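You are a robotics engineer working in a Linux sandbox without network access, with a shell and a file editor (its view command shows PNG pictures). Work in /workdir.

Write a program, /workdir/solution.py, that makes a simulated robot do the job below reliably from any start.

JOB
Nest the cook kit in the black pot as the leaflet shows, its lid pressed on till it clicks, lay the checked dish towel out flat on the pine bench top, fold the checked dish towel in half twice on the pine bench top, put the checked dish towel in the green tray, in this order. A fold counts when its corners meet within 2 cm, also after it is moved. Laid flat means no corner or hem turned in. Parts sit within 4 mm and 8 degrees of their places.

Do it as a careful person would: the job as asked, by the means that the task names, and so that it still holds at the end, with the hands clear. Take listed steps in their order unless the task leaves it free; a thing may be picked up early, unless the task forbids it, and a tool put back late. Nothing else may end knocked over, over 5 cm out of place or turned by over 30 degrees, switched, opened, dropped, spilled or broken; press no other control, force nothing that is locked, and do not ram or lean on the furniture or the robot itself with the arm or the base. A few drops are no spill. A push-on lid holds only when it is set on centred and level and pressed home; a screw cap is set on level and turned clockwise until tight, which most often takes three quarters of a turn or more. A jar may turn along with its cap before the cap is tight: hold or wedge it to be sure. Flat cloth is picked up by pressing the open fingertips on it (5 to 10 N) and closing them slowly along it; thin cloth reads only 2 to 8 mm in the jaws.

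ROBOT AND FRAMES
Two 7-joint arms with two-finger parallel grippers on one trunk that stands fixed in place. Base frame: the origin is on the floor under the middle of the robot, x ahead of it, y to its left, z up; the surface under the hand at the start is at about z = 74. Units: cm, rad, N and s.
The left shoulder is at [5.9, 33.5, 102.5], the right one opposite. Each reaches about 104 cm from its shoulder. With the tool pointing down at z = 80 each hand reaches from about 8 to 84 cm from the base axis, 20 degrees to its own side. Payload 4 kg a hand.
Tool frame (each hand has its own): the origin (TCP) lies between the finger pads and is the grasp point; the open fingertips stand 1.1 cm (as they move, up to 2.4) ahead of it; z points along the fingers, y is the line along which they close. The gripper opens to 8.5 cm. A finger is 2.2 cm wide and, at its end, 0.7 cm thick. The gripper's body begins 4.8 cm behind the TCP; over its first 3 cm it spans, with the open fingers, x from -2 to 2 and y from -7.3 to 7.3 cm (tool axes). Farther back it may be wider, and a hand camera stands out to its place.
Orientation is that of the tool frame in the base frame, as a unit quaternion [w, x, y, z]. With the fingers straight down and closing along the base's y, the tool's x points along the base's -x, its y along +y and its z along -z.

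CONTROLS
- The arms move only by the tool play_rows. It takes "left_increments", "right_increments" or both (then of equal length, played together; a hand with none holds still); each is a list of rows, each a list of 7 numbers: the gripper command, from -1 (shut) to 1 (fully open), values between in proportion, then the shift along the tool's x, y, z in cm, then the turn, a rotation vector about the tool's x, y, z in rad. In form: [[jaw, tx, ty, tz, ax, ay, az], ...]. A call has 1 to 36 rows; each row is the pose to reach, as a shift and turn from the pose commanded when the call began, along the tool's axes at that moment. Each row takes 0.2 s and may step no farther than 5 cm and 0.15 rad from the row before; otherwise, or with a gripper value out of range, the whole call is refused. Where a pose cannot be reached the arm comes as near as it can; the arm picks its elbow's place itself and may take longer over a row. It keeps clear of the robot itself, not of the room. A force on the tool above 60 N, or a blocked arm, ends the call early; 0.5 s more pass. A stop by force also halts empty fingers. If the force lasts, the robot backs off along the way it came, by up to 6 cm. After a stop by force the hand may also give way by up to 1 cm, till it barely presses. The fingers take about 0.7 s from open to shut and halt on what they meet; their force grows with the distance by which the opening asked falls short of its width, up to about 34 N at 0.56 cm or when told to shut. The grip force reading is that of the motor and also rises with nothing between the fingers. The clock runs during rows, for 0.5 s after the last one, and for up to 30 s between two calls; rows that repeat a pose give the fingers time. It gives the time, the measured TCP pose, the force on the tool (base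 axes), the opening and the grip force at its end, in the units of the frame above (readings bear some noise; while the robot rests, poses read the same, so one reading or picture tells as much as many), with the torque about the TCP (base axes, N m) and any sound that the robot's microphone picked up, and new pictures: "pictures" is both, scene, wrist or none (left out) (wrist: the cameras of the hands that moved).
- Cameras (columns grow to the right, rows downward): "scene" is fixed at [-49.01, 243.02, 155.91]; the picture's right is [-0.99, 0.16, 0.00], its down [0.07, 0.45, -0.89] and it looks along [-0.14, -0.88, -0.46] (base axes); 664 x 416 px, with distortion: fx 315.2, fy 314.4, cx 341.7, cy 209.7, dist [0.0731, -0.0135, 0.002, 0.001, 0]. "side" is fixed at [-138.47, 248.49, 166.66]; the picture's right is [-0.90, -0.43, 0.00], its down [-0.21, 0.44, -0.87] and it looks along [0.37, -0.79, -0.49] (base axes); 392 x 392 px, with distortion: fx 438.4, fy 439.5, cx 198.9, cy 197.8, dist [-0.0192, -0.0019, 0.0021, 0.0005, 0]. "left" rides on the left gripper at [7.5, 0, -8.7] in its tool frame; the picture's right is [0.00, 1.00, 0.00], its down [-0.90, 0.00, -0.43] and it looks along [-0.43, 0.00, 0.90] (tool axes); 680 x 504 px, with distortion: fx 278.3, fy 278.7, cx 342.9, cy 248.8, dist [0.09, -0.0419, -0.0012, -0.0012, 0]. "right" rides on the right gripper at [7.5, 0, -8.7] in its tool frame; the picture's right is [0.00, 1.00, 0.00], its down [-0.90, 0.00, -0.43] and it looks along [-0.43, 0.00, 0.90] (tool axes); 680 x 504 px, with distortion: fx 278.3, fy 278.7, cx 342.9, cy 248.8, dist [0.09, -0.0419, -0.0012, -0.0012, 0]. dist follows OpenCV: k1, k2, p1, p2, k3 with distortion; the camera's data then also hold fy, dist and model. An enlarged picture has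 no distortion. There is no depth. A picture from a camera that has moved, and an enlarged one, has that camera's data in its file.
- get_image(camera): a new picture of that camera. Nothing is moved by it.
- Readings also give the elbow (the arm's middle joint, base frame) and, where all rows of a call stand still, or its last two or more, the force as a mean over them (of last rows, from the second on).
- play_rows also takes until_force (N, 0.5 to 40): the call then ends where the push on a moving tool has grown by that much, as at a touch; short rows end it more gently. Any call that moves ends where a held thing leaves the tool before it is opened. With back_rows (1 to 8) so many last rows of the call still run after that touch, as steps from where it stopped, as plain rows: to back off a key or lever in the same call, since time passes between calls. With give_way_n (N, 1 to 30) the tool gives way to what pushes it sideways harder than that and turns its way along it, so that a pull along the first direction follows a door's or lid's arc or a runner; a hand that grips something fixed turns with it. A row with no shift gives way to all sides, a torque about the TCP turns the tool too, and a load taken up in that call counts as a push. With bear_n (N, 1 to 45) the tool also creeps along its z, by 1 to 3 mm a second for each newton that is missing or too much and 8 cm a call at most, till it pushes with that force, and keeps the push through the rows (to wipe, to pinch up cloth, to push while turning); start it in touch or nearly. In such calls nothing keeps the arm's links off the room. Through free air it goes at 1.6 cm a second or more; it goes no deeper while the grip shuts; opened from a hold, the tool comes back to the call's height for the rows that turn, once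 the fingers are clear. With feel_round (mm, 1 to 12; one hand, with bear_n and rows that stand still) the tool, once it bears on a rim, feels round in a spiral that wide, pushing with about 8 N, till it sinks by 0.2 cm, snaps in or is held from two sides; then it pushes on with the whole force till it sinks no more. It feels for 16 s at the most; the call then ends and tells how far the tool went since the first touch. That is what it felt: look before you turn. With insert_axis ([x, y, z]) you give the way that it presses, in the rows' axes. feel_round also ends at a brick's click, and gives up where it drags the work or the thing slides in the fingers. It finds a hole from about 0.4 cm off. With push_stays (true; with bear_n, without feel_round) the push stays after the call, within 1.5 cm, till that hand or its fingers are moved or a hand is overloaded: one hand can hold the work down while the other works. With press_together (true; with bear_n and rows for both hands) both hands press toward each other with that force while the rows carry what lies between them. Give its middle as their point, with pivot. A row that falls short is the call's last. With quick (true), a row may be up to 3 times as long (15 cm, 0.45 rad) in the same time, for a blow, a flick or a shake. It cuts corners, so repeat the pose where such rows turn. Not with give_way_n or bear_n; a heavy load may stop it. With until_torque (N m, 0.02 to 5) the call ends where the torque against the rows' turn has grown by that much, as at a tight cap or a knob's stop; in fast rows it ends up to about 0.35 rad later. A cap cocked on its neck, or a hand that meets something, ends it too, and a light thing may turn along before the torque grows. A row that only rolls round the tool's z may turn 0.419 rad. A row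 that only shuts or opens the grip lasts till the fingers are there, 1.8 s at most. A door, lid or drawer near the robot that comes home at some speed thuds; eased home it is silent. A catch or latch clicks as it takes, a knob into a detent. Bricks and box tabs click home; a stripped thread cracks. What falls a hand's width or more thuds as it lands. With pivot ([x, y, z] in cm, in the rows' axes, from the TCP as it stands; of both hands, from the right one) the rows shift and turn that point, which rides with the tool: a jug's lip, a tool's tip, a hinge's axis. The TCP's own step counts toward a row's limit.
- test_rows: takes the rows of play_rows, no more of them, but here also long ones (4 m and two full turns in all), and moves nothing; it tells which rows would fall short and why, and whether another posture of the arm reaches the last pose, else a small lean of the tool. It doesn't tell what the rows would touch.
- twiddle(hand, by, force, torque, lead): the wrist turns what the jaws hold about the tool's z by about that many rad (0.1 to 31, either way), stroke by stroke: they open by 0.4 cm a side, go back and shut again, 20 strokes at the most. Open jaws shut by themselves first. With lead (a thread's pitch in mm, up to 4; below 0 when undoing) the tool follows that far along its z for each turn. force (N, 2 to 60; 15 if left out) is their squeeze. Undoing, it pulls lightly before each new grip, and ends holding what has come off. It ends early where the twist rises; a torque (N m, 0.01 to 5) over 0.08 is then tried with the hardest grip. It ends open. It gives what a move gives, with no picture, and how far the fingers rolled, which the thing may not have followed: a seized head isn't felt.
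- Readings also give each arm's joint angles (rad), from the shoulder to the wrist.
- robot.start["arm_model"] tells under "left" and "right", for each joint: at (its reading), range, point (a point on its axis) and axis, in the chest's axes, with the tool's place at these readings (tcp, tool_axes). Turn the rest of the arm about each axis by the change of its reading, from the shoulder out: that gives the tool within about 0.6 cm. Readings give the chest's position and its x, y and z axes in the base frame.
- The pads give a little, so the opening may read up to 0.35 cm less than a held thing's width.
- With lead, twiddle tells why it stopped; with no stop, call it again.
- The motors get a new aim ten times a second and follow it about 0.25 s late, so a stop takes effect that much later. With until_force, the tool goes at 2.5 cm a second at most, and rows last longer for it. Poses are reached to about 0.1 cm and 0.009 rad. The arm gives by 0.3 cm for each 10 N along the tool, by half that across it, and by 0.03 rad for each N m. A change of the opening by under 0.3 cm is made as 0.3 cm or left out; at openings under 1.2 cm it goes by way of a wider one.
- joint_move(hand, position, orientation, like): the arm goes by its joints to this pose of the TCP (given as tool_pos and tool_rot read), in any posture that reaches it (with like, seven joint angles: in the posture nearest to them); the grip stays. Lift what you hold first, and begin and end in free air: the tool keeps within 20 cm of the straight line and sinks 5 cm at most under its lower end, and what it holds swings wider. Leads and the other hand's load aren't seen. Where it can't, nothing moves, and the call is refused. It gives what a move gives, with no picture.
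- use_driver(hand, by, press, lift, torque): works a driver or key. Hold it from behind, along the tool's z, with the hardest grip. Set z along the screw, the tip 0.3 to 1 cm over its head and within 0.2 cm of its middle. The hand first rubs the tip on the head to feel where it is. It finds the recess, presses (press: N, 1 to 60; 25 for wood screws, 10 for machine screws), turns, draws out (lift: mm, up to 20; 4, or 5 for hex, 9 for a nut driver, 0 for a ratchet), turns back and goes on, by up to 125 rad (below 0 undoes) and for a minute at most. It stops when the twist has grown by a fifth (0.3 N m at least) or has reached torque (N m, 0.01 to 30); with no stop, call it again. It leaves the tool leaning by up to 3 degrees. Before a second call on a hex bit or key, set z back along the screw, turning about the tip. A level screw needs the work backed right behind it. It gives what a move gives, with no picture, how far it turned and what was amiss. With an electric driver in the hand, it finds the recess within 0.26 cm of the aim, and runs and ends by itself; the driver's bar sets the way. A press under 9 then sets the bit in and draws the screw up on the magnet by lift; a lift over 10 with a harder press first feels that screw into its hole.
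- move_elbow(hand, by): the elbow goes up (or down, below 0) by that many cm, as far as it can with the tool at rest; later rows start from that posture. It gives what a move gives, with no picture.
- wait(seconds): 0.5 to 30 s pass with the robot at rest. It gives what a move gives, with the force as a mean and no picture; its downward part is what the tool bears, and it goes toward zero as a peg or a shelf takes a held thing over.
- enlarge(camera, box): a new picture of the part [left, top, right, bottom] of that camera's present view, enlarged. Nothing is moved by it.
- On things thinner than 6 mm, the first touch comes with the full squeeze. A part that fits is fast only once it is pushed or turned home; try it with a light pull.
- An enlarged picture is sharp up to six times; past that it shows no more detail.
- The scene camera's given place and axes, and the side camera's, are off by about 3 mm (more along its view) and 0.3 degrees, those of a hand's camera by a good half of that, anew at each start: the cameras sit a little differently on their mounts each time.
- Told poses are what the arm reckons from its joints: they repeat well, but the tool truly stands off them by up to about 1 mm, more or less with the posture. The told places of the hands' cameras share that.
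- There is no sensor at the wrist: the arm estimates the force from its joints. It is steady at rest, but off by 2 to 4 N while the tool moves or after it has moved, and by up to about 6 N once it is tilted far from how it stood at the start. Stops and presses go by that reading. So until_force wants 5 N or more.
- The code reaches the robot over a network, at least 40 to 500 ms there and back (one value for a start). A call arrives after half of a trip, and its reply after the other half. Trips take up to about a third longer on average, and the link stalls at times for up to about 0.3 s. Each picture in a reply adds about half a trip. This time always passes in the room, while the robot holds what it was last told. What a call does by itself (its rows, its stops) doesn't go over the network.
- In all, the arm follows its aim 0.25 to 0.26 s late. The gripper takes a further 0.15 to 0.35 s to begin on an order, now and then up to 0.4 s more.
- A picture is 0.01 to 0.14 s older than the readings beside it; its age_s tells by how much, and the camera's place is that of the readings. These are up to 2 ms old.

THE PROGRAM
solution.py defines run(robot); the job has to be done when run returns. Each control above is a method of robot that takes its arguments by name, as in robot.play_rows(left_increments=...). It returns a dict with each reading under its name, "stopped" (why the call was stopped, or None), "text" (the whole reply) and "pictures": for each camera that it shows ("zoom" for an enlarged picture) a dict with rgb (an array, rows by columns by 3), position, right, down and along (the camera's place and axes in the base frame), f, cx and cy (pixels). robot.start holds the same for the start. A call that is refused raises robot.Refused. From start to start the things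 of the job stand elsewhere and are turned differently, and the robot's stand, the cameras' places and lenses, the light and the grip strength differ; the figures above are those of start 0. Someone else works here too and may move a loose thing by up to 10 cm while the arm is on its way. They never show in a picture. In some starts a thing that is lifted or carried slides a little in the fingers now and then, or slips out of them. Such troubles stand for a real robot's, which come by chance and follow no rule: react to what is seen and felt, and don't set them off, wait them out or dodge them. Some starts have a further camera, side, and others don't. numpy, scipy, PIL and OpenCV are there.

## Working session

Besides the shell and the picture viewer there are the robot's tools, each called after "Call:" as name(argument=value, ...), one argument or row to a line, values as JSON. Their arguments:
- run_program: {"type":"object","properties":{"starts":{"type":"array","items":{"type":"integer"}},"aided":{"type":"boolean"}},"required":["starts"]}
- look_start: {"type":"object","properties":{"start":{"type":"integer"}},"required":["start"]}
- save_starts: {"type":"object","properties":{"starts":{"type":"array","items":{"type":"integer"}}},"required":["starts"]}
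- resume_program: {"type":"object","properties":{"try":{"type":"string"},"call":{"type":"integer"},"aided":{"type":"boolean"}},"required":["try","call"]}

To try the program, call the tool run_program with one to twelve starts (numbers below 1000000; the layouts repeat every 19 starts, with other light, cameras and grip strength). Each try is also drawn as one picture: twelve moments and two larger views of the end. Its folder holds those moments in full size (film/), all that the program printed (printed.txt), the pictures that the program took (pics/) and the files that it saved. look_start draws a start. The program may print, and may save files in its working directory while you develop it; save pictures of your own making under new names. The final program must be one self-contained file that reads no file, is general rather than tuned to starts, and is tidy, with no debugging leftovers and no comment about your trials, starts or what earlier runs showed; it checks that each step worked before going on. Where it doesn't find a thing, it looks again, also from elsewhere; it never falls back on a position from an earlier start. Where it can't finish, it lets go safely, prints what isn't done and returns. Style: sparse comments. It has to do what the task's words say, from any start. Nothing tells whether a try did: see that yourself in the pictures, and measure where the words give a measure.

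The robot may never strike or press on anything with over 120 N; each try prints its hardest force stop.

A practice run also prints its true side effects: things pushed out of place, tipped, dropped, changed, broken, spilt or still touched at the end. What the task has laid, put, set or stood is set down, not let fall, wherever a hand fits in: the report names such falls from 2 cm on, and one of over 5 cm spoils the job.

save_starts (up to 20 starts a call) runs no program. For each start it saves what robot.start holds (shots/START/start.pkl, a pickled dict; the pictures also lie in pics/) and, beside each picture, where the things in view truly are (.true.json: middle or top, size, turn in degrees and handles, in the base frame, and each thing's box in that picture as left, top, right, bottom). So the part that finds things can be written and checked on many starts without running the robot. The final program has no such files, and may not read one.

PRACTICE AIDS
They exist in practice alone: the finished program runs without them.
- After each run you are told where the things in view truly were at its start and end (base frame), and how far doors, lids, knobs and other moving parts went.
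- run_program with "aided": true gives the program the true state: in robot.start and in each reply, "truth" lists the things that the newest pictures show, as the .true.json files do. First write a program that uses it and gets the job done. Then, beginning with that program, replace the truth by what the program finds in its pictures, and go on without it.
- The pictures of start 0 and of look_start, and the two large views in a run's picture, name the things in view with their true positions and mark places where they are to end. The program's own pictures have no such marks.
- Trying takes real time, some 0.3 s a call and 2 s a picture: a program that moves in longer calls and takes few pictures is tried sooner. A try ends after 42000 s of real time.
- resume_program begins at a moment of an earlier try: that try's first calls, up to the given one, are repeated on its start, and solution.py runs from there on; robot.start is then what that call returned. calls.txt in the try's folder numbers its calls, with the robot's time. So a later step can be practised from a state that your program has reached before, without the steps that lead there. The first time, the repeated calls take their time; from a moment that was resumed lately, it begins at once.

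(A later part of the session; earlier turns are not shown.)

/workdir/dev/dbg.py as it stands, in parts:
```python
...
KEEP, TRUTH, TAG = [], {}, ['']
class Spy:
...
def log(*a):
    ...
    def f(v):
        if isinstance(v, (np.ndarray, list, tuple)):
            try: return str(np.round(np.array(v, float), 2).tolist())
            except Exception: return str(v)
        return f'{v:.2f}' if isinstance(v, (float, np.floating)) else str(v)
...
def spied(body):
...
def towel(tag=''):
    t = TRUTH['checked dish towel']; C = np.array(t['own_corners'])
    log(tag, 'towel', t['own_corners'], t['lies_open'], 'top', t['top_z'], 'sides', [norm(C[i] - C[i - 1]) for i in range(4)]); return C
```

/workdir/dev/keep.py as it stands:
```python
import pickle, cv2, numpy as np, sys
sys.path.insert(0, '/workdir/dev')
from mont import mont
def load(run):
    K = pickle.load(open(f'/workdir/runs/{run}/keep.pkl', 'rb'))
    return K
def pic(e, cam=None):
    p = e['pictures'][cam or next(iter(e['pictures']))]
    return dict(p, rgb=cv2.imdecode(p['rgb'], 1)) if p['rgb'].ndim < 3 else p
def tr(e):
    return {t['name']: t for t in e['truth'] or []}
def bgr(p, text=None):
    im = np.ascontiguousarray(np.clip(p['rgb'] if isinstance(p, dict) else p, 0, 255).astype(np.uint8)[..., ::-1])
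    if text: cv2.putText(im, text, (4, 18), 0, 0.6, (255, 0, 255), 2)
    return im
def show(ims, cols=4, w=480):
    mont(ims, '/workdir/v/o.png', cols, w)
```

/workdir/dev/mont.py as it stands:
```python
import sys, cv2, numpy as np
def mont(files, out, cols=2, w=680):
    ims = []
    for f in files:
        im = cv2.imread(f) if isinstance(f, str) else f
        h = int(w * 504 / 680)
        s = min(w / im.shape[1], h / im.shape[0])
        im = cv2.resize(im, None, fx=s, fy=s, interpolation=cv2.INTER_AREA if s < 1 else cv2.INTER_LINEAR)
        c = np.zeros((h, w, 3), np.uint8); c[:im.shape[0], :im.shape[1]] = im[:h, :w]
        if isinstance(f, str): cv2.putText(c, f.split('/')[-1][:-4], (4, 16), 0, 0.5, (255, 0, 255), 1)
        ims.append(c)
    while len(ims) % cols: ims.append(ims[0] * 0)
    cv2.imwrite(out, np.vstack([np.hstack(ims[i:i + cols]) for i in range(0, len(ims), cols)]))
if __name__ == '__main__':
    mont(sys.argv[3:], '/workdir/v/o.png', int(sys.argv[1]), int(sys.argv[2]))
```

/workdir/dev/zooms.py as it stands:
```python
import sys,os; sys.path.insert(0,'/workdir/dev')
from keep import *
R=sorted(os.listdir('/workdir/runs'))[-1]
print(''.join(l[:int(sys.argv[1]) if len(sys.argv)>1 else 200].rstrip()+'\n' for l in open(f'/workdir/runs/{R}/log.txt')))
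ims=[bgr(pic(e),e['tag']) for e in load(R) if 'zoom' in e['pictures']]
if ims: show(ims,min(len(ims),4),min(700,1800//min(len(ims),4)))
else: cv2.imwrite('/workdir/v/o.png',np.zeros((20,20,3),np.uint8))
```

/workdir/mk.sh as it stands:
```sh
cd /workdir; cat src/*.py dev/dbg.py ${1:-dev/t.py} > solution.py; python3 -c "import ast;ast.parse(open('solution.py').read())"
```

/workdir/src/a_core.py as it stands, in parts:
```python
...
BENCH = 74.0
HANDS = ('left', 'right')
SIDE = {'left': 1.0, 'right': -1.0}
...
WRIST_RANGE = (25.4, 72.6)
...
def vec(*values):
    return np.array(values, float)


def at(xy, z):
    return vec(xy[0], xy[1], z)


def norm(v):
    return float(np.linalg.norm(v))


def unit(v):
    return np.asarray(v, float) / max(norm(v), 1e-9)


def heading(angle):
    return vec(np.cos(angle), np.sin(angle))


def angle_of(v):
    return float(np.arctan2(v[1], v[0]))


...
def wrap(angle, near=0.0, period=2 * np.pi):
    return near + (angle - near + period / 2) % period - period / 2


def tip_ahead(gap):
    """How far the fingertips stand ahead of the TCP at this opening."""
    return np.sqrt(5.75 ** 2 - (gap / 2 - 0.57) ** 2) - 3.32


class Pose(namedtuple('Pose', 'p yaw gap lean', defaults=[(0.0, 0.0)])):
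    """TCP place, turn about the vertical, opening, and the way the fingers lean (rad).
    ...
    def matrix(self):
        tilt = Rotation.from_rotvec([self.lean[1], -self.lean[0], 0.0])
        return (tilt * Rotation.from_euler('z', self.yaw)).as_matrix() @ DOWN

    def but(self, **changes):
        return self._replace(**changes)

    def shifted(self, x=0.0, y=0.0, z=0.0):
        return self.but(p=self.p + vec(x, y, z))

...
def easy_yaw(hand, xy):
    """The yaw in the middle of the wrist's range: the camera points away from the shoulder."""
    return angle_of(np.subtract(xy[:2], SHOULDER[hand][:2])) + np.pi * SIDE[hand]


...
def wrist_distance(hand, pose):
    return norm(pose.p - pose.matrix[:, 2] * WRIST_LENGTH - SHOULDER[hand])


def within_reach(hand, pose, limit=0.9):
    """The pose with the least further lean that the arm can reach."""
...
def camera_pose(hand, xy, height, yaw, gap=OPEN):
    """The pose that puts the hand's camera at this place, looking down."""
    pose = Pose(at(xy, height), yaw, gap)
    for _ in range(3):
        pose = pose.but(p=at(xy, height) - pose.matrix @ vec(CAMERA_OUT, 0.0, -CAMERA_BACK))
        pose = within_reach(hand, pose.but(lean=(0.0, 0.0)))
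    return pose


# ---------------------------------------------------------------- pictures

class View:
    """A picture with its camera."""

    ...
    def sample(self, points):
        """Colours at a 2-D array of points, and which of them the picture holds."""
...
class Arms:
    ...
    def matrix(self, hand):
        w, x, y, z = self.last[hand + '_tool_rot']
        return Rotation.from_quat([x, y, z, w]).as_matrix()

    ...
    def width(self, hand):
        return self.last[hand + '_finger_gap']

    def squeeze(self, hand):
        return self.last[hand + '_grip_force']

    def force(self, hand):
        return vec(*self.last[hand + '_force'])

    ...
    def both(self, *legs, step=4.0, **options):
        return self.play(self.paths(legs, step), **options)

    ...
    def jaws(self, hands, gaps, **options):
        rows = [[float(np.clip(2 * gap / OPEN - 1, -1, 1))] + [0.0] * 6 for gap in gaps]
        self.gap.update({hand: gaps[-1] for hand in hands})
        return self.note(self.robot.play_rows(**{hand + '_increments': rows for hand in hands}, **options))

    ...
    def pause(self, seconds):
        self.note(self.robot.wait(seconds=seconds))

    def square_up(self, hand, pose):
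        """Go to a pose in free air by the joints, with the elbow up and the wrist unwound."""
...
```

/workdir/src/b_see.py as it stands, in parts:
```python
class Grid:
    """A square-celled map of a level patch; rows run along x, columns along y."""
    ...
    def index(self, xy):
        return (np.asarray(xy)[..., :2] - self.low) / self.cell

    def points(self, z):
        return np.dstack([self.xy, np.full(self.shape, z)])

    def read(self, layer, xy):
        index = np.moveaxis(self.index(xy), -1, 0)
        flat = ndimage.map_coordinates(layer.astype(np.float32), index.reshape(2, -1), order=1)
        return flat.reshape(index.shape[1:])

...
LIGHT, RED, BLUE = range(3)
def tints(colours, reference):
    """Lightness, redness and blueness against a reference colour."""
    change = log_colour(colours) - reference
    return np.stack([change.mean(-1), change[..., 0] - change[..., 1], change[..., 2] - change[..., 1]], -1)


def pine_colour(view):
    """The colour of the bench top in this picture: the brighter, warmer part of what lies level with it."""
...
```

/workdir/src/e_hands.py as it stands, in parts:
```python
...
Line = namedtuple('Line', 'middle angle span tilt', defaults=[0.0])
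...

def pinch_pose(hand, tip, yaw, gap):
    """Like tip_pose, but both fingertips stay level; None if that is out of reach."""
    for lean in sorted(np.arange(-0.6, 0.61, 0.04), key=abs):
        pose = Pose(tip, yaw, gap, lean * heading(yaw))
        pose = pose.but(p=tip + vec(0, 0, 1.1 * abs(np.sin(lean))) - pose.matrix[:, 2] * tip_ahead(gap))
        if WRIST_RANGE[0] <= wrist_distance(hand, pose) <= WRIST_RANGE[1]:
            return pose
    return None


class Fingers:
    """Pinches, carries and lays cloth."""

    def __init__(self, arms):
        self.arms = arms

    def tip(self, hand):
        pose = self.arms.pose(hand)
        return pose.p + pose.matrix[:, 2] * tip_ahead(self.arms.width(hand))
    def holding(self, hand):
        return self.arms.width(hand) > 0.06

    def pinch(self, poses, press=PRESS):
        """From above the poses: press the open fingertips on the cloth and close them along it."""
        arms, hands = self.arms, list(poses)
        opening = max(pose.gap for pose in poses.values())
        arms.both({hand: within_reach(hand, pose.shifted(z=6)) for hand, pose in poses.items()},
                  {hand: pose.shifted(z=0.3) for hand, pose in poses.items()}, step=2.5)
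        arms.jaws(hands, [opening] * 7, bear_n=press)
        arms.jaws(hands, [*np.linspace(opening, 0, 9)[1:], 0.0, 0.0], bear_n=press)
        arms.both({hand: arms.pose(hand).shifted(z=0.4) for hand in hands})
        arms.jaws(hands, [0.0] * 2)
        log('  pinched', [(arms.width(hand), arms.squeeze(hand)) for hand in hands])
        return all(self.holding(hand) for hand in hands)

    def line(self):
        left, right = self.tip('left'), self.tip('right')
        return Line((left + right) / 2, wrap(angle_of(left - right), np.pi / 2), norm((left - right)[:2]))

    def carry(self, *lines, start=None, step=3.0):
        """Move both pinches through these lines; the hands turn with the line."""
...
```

View /workdir/v/o.png

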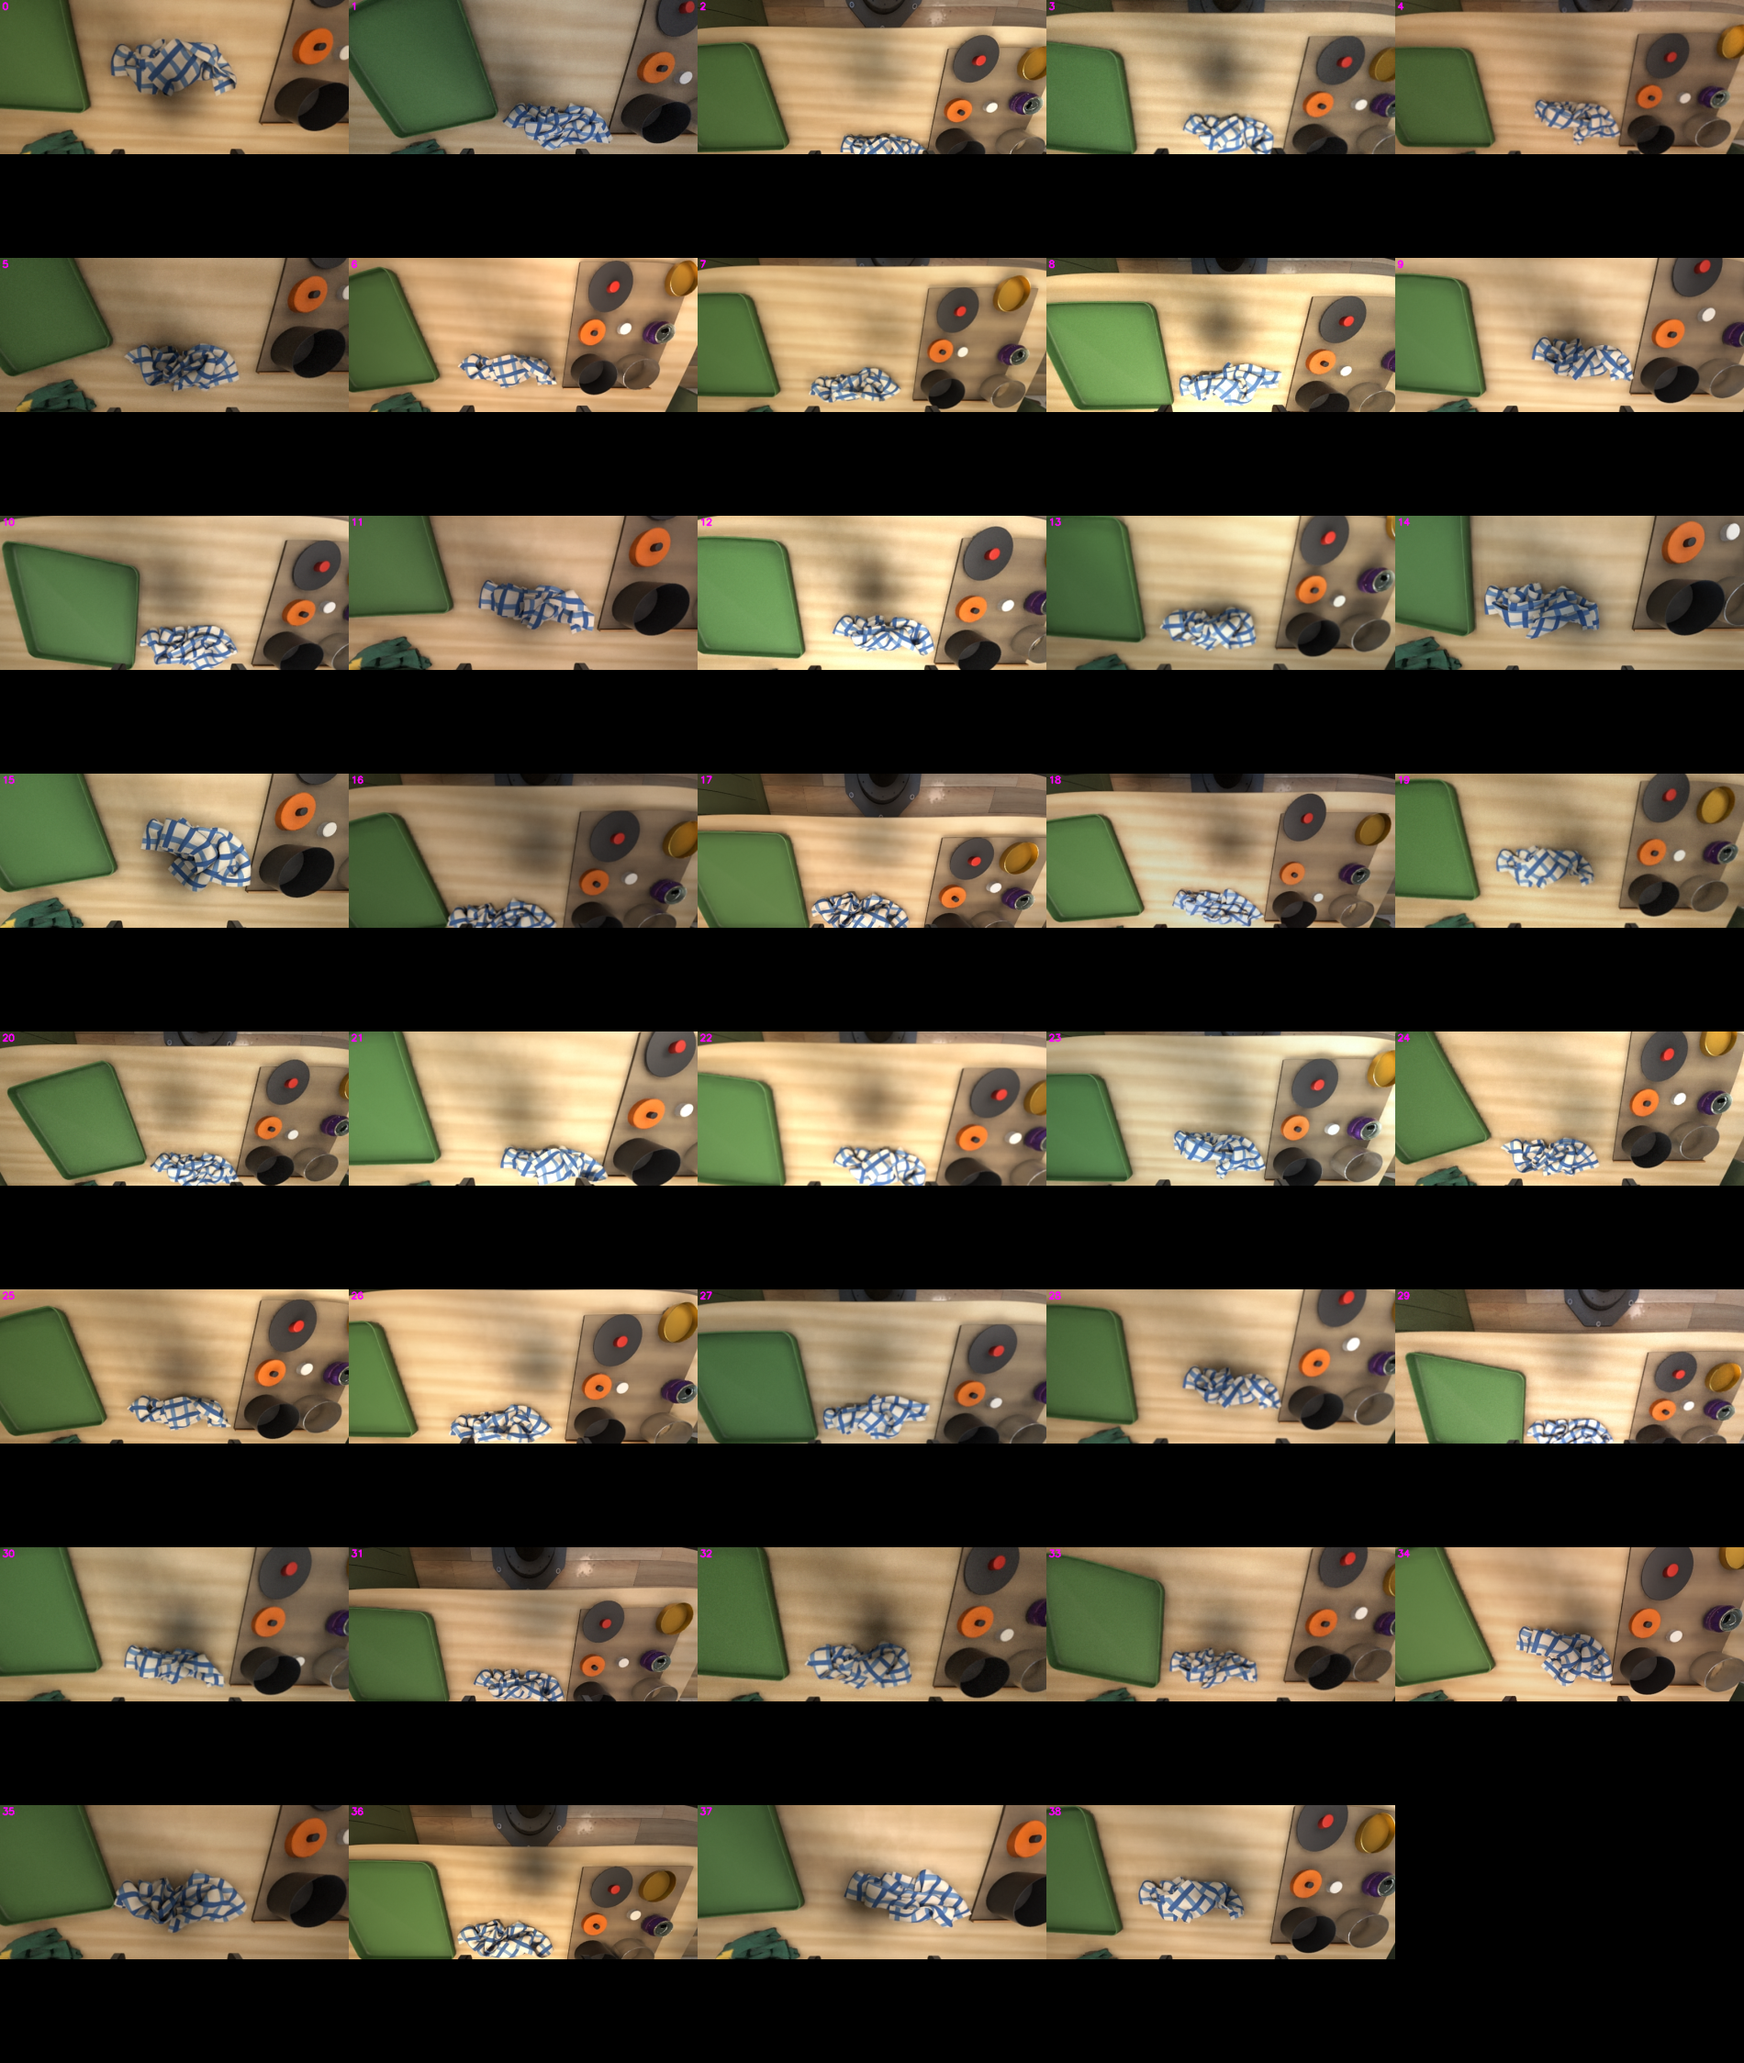

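```bash
cd /workdir && python3 - <<'E'
import re
s=open('src/e_hands.py').read()
old=s[s.index('def pinch_pose'):s.index('class Fingers')]
new='''def pinch_pose(hand, tip, yaw, gap, slack=0.5):
    """Like tip_pose, but both fingertips stay level: the hand turns a little if it must; None if out of reach."""
    choices = [(lean, turn) for lean in np.arange(-12, 13) * 0.05 for turn in np.linspace(-slack, slack, 11)]
    for lean, turn in sorted(choices, key=lambda pair: abs(pair[0]) + abs(pair[1])):
        pose = Pose(tip, yaw + turn, gap, lean * heading(yaw + turn))
        pose = pose.but(p=tip + vec(0, 0, 1.1 * abs(np.sin(lean))) - pose.matrix[:, 2] * tip_ahead(gap))
        if WRIST_RANGE[0] <= wrist_distance(hand, pose) <= WRIST_RANGE[1]:
            return pose
    return None


'''
open('src/e_hands.py','w').write(s.replace(old,new))
E
cat > dev/t.py <<'E'

def body(robot):
    a = Arms(robot); a.pause(0.5); f = Fingers(a)
    LOOK = {'left': Pose(vec(45, 25, 108), np.pi, 4.5), 'right': camera_pose('right', (60, -20), 116, np.pi)}
    def look(tag):
        a.both(LOOK)
        TAG[0] = tag; a.look('right'); return towel(tag)
    for h in HANDS: a.square_up(h, LOOK[h])
    C = look('before')
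    for trial in range(4):
        far = sorted(range(4), key=lambda i: -C[i][0])[:2]; far.sort(key=lambda i: -C[i][1])
        poses = {}
        inset, opening = ((3.2, 4.5), (2.6, 3.5), (2.6, 3.5), (2.2, 3.0))[trial]
        for h, i in zip(HANDS, far):
            b = unit(unit(C[i - 1] - C[i]) + unit(C[(i + 1) % 4] - C[i]))[:2]
            poses[h] = pinch_pose(h, at(C[i][:2] + inset * b, BENCH + 0.2), wrap(angle_of(b), easy_yaw(h, C[i]), np.pi), opening)
        a.both({h: within_reach(h, p.shifted(z=14)) for h, p in poses.items()})
        f.pinch(poses)
        L = f.line(); log(L.middle, L.angle, L.span)
        span = 34.7 - inset * 1.41 - 0.6
        Y = -20
        log(f.carry(Line(vec(50, Y, 108), np.pi / 2, span), Line(vec(36, Y, 119), np.pi / 2, span), Line(vec(18, Y, 119), np.pi / 2, span), Line(vec(18, Y, 108), np.pi / 2, span)))
        a.pause(1.0); towel('hang')
        tilt = (0.0, 0.0, -0.4, -0.4)[trial]
        log(f.carry(Line(vec(54, Y, 82), np.pi / 2, span, tilt), Line(vec(66, Y, 76), np.pi / 2, span, tilt), Line(vec(66, Y, 74.8), np.pi / 2, span + 0.4, tilt), step=2))
        a.look('right'); towel('laid'); log([a.width(h) for h in HANDS])
        a.jaws(HANDS, [0.0] * 6, bear_n=3); a.jaws(HANDS, list(np.linspace(0, opening + 1, 8)), bear_n=3)
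        a.both({h: within_reach(h, a.pose(h).shifted(z=8)) for h in HANDS}, step=2)
        C = look('free')
        a.look('right', (170, 0, 530, 300))

run = spied(body)
E
sh mk.sh
```

```text
(no output)
```

Call:
resume_program(
  try="010_start0",
  call=53,
  aided=true,
)

```text
start 0: the program ran to its end; ended at 324 s after 77 calls; force stops 0; side effects: none; picture: runs/031_start0/film.png
truly, at the start (base frame, cm): windscreen ring middle [52.5, 23.5, 77.7], turned -90.0 degrees; brass dish middle [31.0, 20.2, 75.9], turned 76.0 degrees; purple can stove middle [41.5, 24.5, 77.2], turned -90.0 degrees; orange flame cover middle [41.3, 7.5, 76.7], turned -90.0 degrees; white fuel measure middle [42.2, 14.9, 75.7], turned 149.0 degrees; billy lid middle [29.2, 8.0, 76.3], turned -14.0 degrees; checked dish towel middle [44.8, -21.9, 76.7], its own corners [[47.0, -34.4, 74.1], [41.2, -24.8, 74.1], [51.6, -10.4, 74.1], [45.3, -27.0, 80.6]], 15% lying open; pine bench top top [61.5, -20.5, 74.0], turned 90.0 degrees; camp tray top [40.0, -56.0, 74.4], turned -93.0 degrees; black billy pot middle [52.3, 8.8, 78.8], turned -90.0 degrees; cook kit board middle [42.5, 16.0, 75.0], turned -90.0 degrees; cook kit leaflet middle [90.4, -24.8, 87.3], turned -90.0 degrees
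truly, at the end (base frame, cm): windscreen ring middle [52.5, 23.5, 77.7], turned -90.0 degrees; brass dish middle [31.0, 20.2, 75.9], turned 76.0 degrees; purple can stove middle [41.5, 24.5, 77.2], turned -90.0 degrees; orange flame cover middle [41.3, 7.5, 76.7], turned -90.0 degrees; white fuel measure middle [42.2, 14.9, 75.7], turned 149.0 degrees; billy lid middle [29.2, 8.1, 76.3], turned -14.0 degrees; checked dish towel middle [39.0, -33.1, 74.4], its own corners [[68.0, -36.4, 74.3], [34.3, -35.2, 74.3], [18.3, -29.3, 66.6], [25.6, -40.6, 74.2]], 37% lying open; pine bench top top [61.5, -20.5, 74.0], turned 90.0 degrees; camp tray top [40.0, -56.0, 74.4], turned -93.0 degrees; cook kit board middle [42.5, 16.0, 75.0], turned -90.0 degrees; black billy pot middle [52.3, 8.8, 78.8], turned -90.0 degrees; cook kit leaflet middle [90.4, -24.8, 87.3], turned -90.0 degrees
```

```bash
cd /workdir && python3 dev/zooms.py 210
```

```text
[5 142s p1] before towel [[71.5, -38.9, 74.3], [70.0, -5.6, 75.1], [28.5, -5.7, 74.8], [28.3, -40.4, 74.1]] 0.93 top 76.00 sides [43.23, 33.34, 41.5, 34.71]
[11 159s p1]   pinched [[0.43, 7.5], [0.43, 6.7]]
[11 159s p1] [68.66, -22.31, 74.24] 1.62 28.28
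[13 167s p1] None
[14 168s p1] hang towel [[19.5, -35.6, 106.5], [18.9, -3.2, 109.4], [16.1, 0.6, 71.2], [16.1, -34.3, 68.2]] 0.09 top 109.60 sides [38.47, 32.54, 38.49, 35.03]
[16 176s p1]    !! stopped in row 10 (right hand): the held thing left the tool; the commanded pose is now the measured one
[16 176s p1] stopped in row 10 (right hand): the held thing left the tool; the commanded pose is now the measured one
[17 176s p2] laid towel [[67.8, -35.4, 74.1], [67.1, -2.5, 76.1], [27.4, 1.8, 74.6], [24.1, -33.7, 74.1]] 0.95 top 76.30 sides [43.73, 32.97, 39.96, 35.66]
[17 176s p2] [0.23, 0.0]
[22 187s p3] free towel [[68.9, -34.2, 74.1], [68.8, -1.9, 75.0], [27.3, 1.5, 74.5], [25.4, -34.2, 74.1]] 0.94 top 75.30 sides [43.5, 32.31, 41.64, 35.75]
[29 203s p4]   pinched [[0.2, 33.9], [0.23, 34.2]]
[29 203s p4] [67.02, -18.02, 74.14] 1.58 28.69
[31 210s p4] None
[32 212s p4] hang towel [[20.0, -37.2, 108.6], [18.4, -2.6, 108.1], [11.2, -2.6, 74.9], [13.4, -38.0, 74.1]] 0.16 top 109.00 sides [35.13, 34.64, 33.97, 35.48]
[34 219s p4] None
[35 219s p5] laid towel [[68.1, -37.2, 75.5], [66.4, -2.4, 75.0], [26.1, -0.7, 74.4], [25.3, -36.4, 74.1]] 0.92 top 75.90 sides [42.83, 34.85, 40.34, 35.71]
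[35 219s p5] [0.2, 0.23]
[40 229s p6] free towel [[68.3, -37.8, 74.8], [68.7, -5.7, 74.7], [26.3, -0.7, 74.4], [25.3, -36.4, 74.1]] 0.95 top 75.60 sides [43.03, 32.1, 42.69, 35.72]
[47 244s p7]   pinched [[0.2, 34.0], [0.23, 21.0]]
[47 244s p7] [66.71, -21.67, 74.22] 1.56 28.50
[49 251s p7] None
[50 252s p7] hang towel [[19.9, -37.2, 108.5], [18.8, -3.1, 106.5], [16.1, -0.4, 70.8], [16.1, -35.4, 68.9]] 0.10 top 109.40 sides [39.82, 34.18, 35.9, 35.05]
[52 260s p7] None
[53 260s p8] laid towel [[67.7, -37.1, 76.2], [66.8, -2.5, 74.1], [26.3, -0.1, 74.5], [25.3, -35.8, 74.1]] 0.92 top 76.50 sides [42.47, 34.68, 40.57, 35.72]
[53 260s p8] [0.2, 0.23]
[58 271s p9] free towel [[69.3, -35.5, 74.3], [67.9, -0.6, 74.3], [26.5, 0.0, 74.5], [25.6, -35.6, 74.1]] 0.97 top 75.40 sides [43.7, 34.93, 41.4, 35.61]
[65 296s p10]   pinched [[0.13, 0.5], [0.23, 33.6]]
[65 296s p10] [67.07, -18.08, 74.16] 1.61 31.54
[67 303s p10] None
[68 304s p10] hang towel [[19.7, -37.2, 108.3], [17.0, -33.3, 78.0], [26.1, -28.4, 74.5], [17.9, -41.7, 71.6]] 0.11 top 109.00 sides [37.02, 30.67, 10.91, 15.89]
[70 312s p10] None
[71 312s p11] laid towel [[67.4, -37.4, 75.7], [34.3, -35.2, 74.3], [18.1, -29.3, 66.7], [25.5, -40.7, 74.2]] 0.37 top 77.10 sides [42.06, 33.2, 18.84, 15.52]
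[71 312s p11] [0.0, 0.23]
[76 324s p12] free towel [[68.0, -36.4, 74.3], [34.3, -35.2, 74.3], [18.3, -29.3, 66.6], [25.6, -40.6, 74.2]] 0.37 top 77.10 sides [42.61, 33.72, 18.71, 15.45]
```

View /workdir/v/o.png

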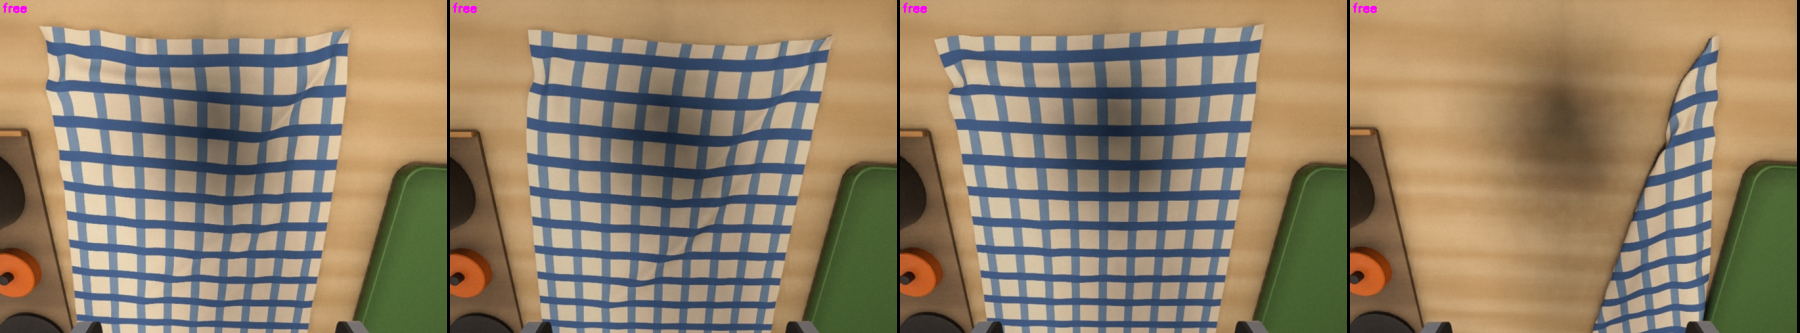

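```bash
cd /workdir && cat > dev/lib.py <<'E'
import glob, sys
sys.path.insert(0, '/workdir/dev')
exec(''.join(open(f).read() for f in sorted(glob.glob('/workdir/src/*.py'))))
from keep import *
def log(*a): pass
TAG = ['']
E
python3 - <<'E'
exec(open('/workdir/dev/lib.py').read())
K=load('031_start0')
ims=[]
for i in (13,14):
    pass
idx=[i for i,e in enumerate(K) if e['tag']=='free' and 'right' in e['pictures']]
print(idx)
e=K[idx[4]]
for i in idx: print(i, tr(K[i])['checked dish towel']['lies_open'])
E
```

```text
[3, 5, 6, 8, 9, 11, 12]
3 0.94
5 0.92
6 0.95
8 0.92
9 0.97
11 0.37
12 0.37
```

```bash
cd /workdir && python3 - <<'E'
exec(open('/workdir/dev/lib.py').read())
K=load('031_start0')
e=K[9]
v=View(pic(e,'right'))
g=Grid((20,-42),(74,6),0.06)
c,seen=v.sample(g.points(74.2))
im=bgr(c)
for p in tr(e)['checked dish towel']['own_corners']:
    i=g.index(p); cv2.circle(im,(int(i[1]),int(i[0])),5,(0,0,255),1)
cv2.imwrite('v/o.png',im[::-1,::-1])
t=tints(c,pine_colour(v))
from scipy.signal import find_peaks
for y in (-30,-18,-7):
    j=int(g.index((0,y))[1]); prof=t[:,j-15:j+15,BLUE].min(1)
    m=prof>0.5; d=np.diff(m.astype(int)); print(y,np.round(g.xy[1:,0,0][d!=0],1))
for x in (30,44,59):
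    i=int(g.index((x,0))[0]); prof=t[i-40:i+40,:,BLUE].min(0)
    m=prof>0.38; d=np.diff(m.astype(int)); print(x,np.round(g.xy[0,1:,1][d!=0],1))
E
```

```text
-30 [27.4 28.1 31.4 32.2 35.4 36.1 39.4 40.  43.3 44.1 47.4 48.1 51.3 52.
 55.2 56.  59.1 60.  63.1 63.9 66.9 67.8]
-18 [27.5 28.3 31.6 32.2 35.5 36.2 39.4 40.  43.3 44.1 47.2 48.1 51.1 52.
 55.  55.9 58.9 59.8 62.8 63.6 66.3 67.2]
-7 [27.8 28.5 31.8 32.4 35.7 36.4 39.7 40.4 43.6 44.4 47.5 48.4 51.5 52.3
 55.4 56.2 59.3 60.1 63.1 63.7 66.4 67.1]
30 [-34.1 -33.3 -30.1 -29.4 -26.2 -25.4 -22.2 -21.4 -18.2 -17.4 -14.2 -13.4
 -10.3  -9.4  -6.3  -5.5]
44 [-34.3 -33.6 -30.4 -29.6 -26.5 -25.7 -22.6 -21.8 -18.6 -17.9 -14.7 -14.
 -10.8 -10.1  -6.8  -6.2  -2.9  -2.3]
59 [-34.4 -33.7 -30.5 -29.9 -26.7 -26.  -22.8 -22.  -18.9 -18.1 -14.9 -14.2
 -11.1 -10.3  -7.2  -6.6  -3.4  -2.7]
```

View /workdir/v/o.png

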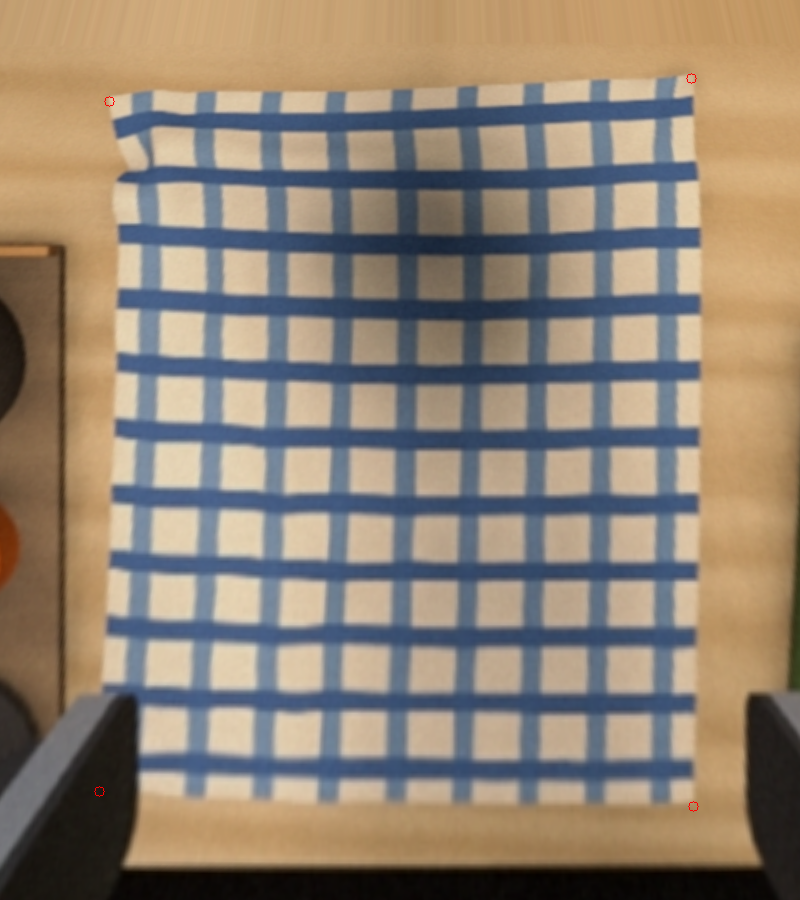

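```bash
cd /workdir && python3 - <<'E'
s=open('src/e_hands.py').read()
old=s[s.index("        arms.jaws(hands, [0.0] * 2)\n        log('  pinched'"):s.index("    def line(self)")]
new='''        for _ in range(3):
            log('  pinched', [(arms.width(hand), arms.squeeze(hand)) for hand in hands])
            weak = [hand for hand in hands if arms.squeeze(hand) < 15 and self.holding(hand)]
            if not weak:
                break
            arms.jaws(weak, [0.8] * 2)
            arms.jaws(weak, [0.0] * 3)
        return all(self.holding(hand) for hand in hands)

'''
open('src/e_hands.py','w').write(s.replace(old,new))
E
cat > dev/t.py <<'E'

def body(robot):
    a = Arms(robot); a.pause(0.5); f = Fingers(a)
    LOOK = {'left': Pose(vec(45, 25, 108), np.pi, 4.5), 'right': camera_pose('right', (60, -20), 116, np.pi)}
    def look(tag):
        a.both(LOOK)
        TAG[0] = tag; a.look('right'); return towel(tag)
    for h in HANDS: a.square_up(h, LOOK[h])
    C = look('before')
    for trial, (turn, inset, opening) in enumerate([(1, 3.2, 3.5), (1, 3.2, 3.5), (0.5, 3.0, 3.5), (-0.5, 3.0, 3.5), (0, 3.0, 3.5), (0, 3.0, 3.5), (1, 3.6, 4.0), (0, 2.6, 3.5)]):
        far = sorted(range(4), key=lambda i: -C[i][0])[:2]; far.sort(key=lambda i: -C[i][1])
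        poses = {}
        for h, i in zip(HANDS, far):
            b = unit(unit(C[i - 1] - C[i]) + unit(C[(i + 1) % 4] - C[i]))[:2]
            poses[h] = pinch_pose(h, at(C[i][:2] + inset * b, BENCH + 0.2), wrap(angle_of(b) + SIDE[h] * turn * np.pi / 2, easy_yaw(h, C[i]) - 0.2 * SIDE[h], np.pi), opening)
        a.both({h: within_reach(h, p.shifted(z=14)) for h, p in poses.items()})
        if not f.pinch(poses): break
        L = f.line(); log(turn, inset, 'span', L.span)
        span = 35.6 - inset * 1.41 - 1.5
        Y = -20.5
        f.carry(Line(vec(50, Y, 108), np.pi / 2, span), Line(vec(36, Y, 119), np.pi / 2, span), Line(vec(18, Y, 119), np.pi / 2, span), Line(vec(18, Y, 110), np.pi / 2, span))
        a.pause(1.0)
        tilt = -0.3
        f.carry(Line(vec(54, Y, 82), np.pi / 2, span, tilt), Line(vec(64, Y, 76), np.pi / 2, span, tilt), Line(vec(66, Y, 74.8), np.pi / 2, span + 1.0, tilt), step=2)
        log([a.width(h) for h in HANDS], [a.force(h) for h in HANDS])
        a.jaws(HANDS, [0.0] * 6, bear_n=3); a.jaws(HANDS, list(np.linspace(0, opening + 1, 8)), bear_n=3)
        a.both({h: within_reach(h, a.pose(h).shifted(z=8)) for h in HANDS}, step=2)
        C = look(f'{turn} {inset}')
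        a.look('right', (200, 10, 490, 130))

run = spied(body)
E
sh mk.sh
```

```text
(no output)
```

Call:
resume_program(
  try="031_start0",
  call=111,
  aided=true,
)

```text
start 0: the program ran to its end; ended at 289 s after 10 calls; force stops 0; side effects: camp towel is still touched; picture: runs/032_start0/film.png
truly, at the start (base frame, cm): windscreen ring middle [52.5, 23.5, 77.7], turned -90.0 degrees; brass dish middle [31.0, 20.2, 75.9], turned 76.0 degrees; purple can stove middle [41.5, 24.5, 77.2], turned -90.0 degrees; orange flame cover middle [41.3, 7.5, 76.7], turned -90.0 degrees; white fuel measure middle [42.2, 14.9, 75.7], turned 149.0 degrees; billy lid middle [29.2, 8.0, 76.3], turned -14.0 degrees; checked dish towel middle [44.8, -21.9, 76.7], its own corners [[47.0, -34.4, 74.1], [41.2, -24.8, 74.1], [51.6, -10.4, 74.1], [45.3, -27.0, 80.6]], 15% lying open; pine bench top top [61.5, -20.5, 74.0], turned 90.0 degrees; camp tray top [40.0, -56.0, 74.4], turned -93.0 degrees; black billy pot middle [52.3, 8.8, 78.8], turned -90.0 degrees; cook kit board middle [42.5, 16.0, 75.0], turned -90.0 degrees; cook kit leaflet middle [90.4, -24.8, 87.3], turned -90.0 degrees
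truly, at the end (base frame, cm): windscreen ring middle [52.5, 23.5, 77.7], turned -90.0 degrees; brass dish middle [31.0, 20.2, 75.9], turned 76.0 degrees; purple can stove middle [41.5, 24.5, 77.2], turned -90.0 degrees; orange flame cover middle [41.3, 7.5, 76.7], turned -90.0 degrees; white fuel measure middle [42.2, 14.9, 75.7], turned 149.0 degrees; billy lid middle [29.2, 8.1, 76.3], turned -14.0 degrees; checked dish towel middle [48.4, -18.1, 74.1], its own corners [[67.6, -34.1, 74.1], [67.5, -2.1, 74.4], [26.9, -0.3, 74.5], [26.9, -35.8, 74.1]], 97% lying open; pine bench top top [61.5, -20.5, 74.0], turned 90.0 degrees; camp tray top [40.0, -56.0, 74.4], turned -93.0 degrees; black billy pot middle [52.3, 8.8, 78.8], turned -90.0 degrees; green camp t-shirt middle [71.1, -56.0, 77.5], its own corners (two of the hem, then the upper outer ends) [[79.2, -56.4, 74.2], [71.6, -58.3, 74.1], [69.5, -46.1, 74.1], [77.2, -63.3, 74.3]], the middle of its top edge [62.0, -50.7, 74.2], 17% lying open; cook kit leaflet middle [90.4, -24.8, 87.3], turned -90.0 degrees; cook kit board middle [42.5, 16.0, 75.0], turned -90.0 degrees; three-armed rotor middle [61.7, -3.0, 42.8], turned -90.0 degrees; green tray middle [40.0, -56.0, 75.5], turned -93.0 degrees; compass cross middle [59.5, 14.0, 42.6], turned -45.0 degrees
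```

```bash
cd /workdir && cat runs/032_start0/log.txt | cut -c1-220; sed -n '108,113p' runs/031_start0/calls.txt | cut -c1-120; ls runs | tail -3
```

```text
[5 276s p1] before towel [[69.3, -35.5, 74.3], [67.9, -0.6, 74.3], [26.5, 0.0, 74.5], [25.6, -35.6, 74.1]] 0.97 top 75.40 sides [43.7, 34.93, 41.4, 35.61]
[10 289s p1]   pinched [[0.2, 33.7], [0.0, 27.4]]
108 265.8 s play_rows
109 267.2 s play_rows
110 270.8 s play_rows
111 270.9 s get_image
112 271.0 s enlarge
113 274.5 s play_rows
030_start0
031_start0
032_start0
```

```bash
cd /workdir && python3 - <<'E'
s=open('dev/t.py').read()
s=s.replace("if not f.pinch(poses): break","if not f.pinch(poses):\n            a.jaws(HANDS, [0.0] * 6, bear_n=3); a.jaws(HANDS, list(np.linspace(0, opening + 1, 8)), bear_n=3); a.both({h: within_reach(h, a.pose(h).shifted(z=8)) for h in HANDS}, step=2); C = look('miss'); continue")
s=s.replace("[(1, 3.2, 3.5), (1, 3.2, 3.5), (0.5, 3.0, 3.5), (-0.5, 3.0, 3.5), (0, 3.0, 3.5), (0, 3.0, 3.5), (1, 3.6, 4.0), (0, 2.6, 3.5)]","[(0, 3.0, 3.5), (0.5, 3.4, 3.5), (-0.5, 3.4, 3.5), (1, 4.2, 4.0), (0, 3.0, 3.5), (0.5, 3.4, 3.5), (-0.5, 3.4, 3.5), (1, 4.2, 4.0)]")
open('dev/t.py','w').write(s)
s=open('dev/dbg.py').read()
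s=s.replace("""log(tag, 'towel', t['own_corners'], t['lies_open'], 'top', t['top_z'], 'sides', [norm(C[i] - C[i - 1]) for i in range(4)]); return C""","""log(tag, 'towel', ' '.join('%.0f,%.0f,%.1f' % (c[0], c[1], c[2] - 74) for c in C), t['lies_open'], 'top %.1f' % (t['top_z'] - 74), 'sides', ' '.join('%.1f' % norm(C[i] - C[i - 1]) for i in range(4))); return C""")
open('dev/dbg.py','w').write(s)
E
sh mk.sh
```

```text
(no output)
```

Call:
resume_program(
  try="031_start0",
  call=111,
  aided=true,
)

```text
start 0: the program ran to its end; ended at 594 s after 117 calls; force stops 0; side effects: none; picture: runs/033_start0/film.png
truly, at the start (base frame, cm): windscreen ring middle [52.5, 23.5, 77.7], turned -90.0 degrees; brass dish middle [31.0, 20.2, 75.9], turned 76.0 degrees; purple can stove middle [41.5, 24.5, 77.2], turned -90.0 degrees; orange flame cover middle [41.3, 7.5, 76.7], turned -90.0 degrees; white fuel measure middle [42.2, 14.9, 75.7], turned 149.0 degrees; billy lid middle [29.2, 8.0, 76.3], turned -14.0 degrees; checked dish towel middle [44.8, -21.9, 76.7], its own corners [[47.0, -34.4, 74.1], [41.2, -24.8, 74.1], [51.6, -10.4, 74.1], [45.3, -27.0, 80.6]], 15% lying open; pine bench top top [61.5, -20.5, 74.0], turned 90.0 degrees; camp tray top [40.0, -56.0, 74.4], turned -93.0 degrees; black billy pot middle [52.3, 8.8, 78.8], turned -90.0 degrees; cook kit board middle [42.5, 16.0, 75.0], turned -90.0 degrees; cook kit leaflet middle [90.4, -24.8, 87.3], turned -90.0 degrees
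truly, at the end (base frame, cm): windscreen ring middle [52.5, 23.5, 77.7], turned -90.0 degrees; brass dish middle [31.0, 20.2, 75.9], turned 76.0 degrees; purple can stove middle [41.5, 24.5, 77.2], turned -90.0 degrees; orange flame cover middle [41.3, 7.5, 76.7], turned -90.0 degrees; white fuel measure middle [42.2, 14.9, 75.7], turned 149.0 degrees; billy lid middle [29.2, 8.1, 76.3], turned -14.0 degrees; checked dish towel middle [51.2, -18.4, 74.2], its own corners [[72.2, -34.4, 75.4], [68.7, -0.9, 74.1], [29.0, -1.4, 74.4], [30.5, -36.9, 74.1]], 96% lying open; pine bench top top [61.5, -20.5, 74.0], turned 90.0 degrees; camp tray top [40.0, -56.0, 74.4], turned -93.0 degrees; cook kit board middle [42.5, 16.0, 75.0], turned -90.0 degrees; black billy pot middle [52.3, 8.8, 78.8], turned -90.0 degrees
```

```bash
cd /workdir && python3 dev/zooms.py 170
```

```text
[5 276s p1] before towel 69,-36,0.3 68,-1,0.3 26,0,0.5 26,-36,0.1 0.97 top 1.4 sides 43.7 34.9 41.4 35.6
[10 298s p1]   pinched [[0.0, 0.4], [0.23, 33.7]]
[15 308s p2] miss towel 69,-36,0.8 69,-2,0.4 26,-0,0.4 27,-36,0.1 0.96 top 1.3 sides 42.2 34.2 42.7 35.8
[20 325s p2]   pinched [[0.23, 33.5], [0.2, 10.8]]
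[22 328s p2]   pinched [[0.23, 34.4], [0.2, 33.7]]
[22 328s p2] 0.50 3.40 span 29.43
[27 345s p2] [0.23, 0.2] [[1.1, -2.5, 1.6], [-2.6, -0.3, -0.9]]
[32 361s p3] 0.5 3.4 towel 69,-38,1.2 69,-3,0.4 27,-2,0.5 27,-38,0.1 0.98 top 1.2 sides 42.0 34.8 42.0 35.7
[38 378s p4]   pinched [[0.13, 4.3], [0.23, 14.5]]
[40 385s p4]   pinched [[0.0, 4.7], [0.23, 16.6]]
[45 396s p5] miss towel 70,-37,1.2 71,-3,0.4 28,-2,0.5 27,-38,0.1 1.00 top 1.2 sides 43.0 34.6 43.1 35.7
[50 415s p5]   pinched [[0.2, 33.4], [0.0, 0.3]]
[55 427s p6] miss towel 69,-37,0.9 71,-3,0.5 29,-3,0.5 29,-38,0.1 0.97 top 1.6 sides 40.7 34.8 42.3 35.5
[60 443s p6]   pinched [[0.0, 5.2], [0.0, 5.1]]
[65 453s p7] miss towel 70,-38,0.8 72,-3,0.7 29,-2,0.4 30,-38,0.1 0.97 top 1.8 sides 40.0 34.8 42.9 35.7
[70 468s p7]   pinched [[0.2, 33.3], [0.23, 33.4]]
[70 468s p7] 0.50 3.40 span 29.74
[75 485s p7] [0.2, 0.2] [[0.8, 0.7, 1.5], [-3.6, -0.8, 1.0]]
[80 500s p8] 0.5 3.4 towel 69,-37,0.9 69,-3,0.3 27,-3,0.6 27,-38,0.1 0.98 top 1.3 sides 42.1 34.6 41.7 35.6
[86 517s p9]   pinched [[0.29, 15.0], [0.29, 8.5]]
[88 521s p9]   pinched [[0.23, 14.8], [0.23, 22.3]]
[90 525s p9]   pinched [[0.2, 34.0], [0.23, 22.6]]
[90 525s p9] -0.50 3.40 span 28.01
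[95 540s p9] [0.32, 0.29] [[-0.1, -18.4, 0.2], [-1.6, 16.1, -0.2]]
[100 550s p10] -0.5 3.4 towel 69,-40,1.1 70,-7,0.1 28,-3,0.4 26,-38,0.1 0.97 top 1.5 sides 43.0 32.6 41.6 35.5
[106 567s p11]   pinched [[0.29, 34.1], [0.16, 33.7]]
[106 567s p11] 1 4.20 span 26.31
[111 583s p11] [0.29, 0.2] [[-1.2, -18.2, -0.1], [-4.1, 15.4, 4.5]]
[116 593s p12] 1 4.2 towel 72,-34,1.4 69,-1,0.1 29,-1,0.4 30,-37,0.1 0.96 top 2.2 sides 41.8 33.7 39.7 35.5
```

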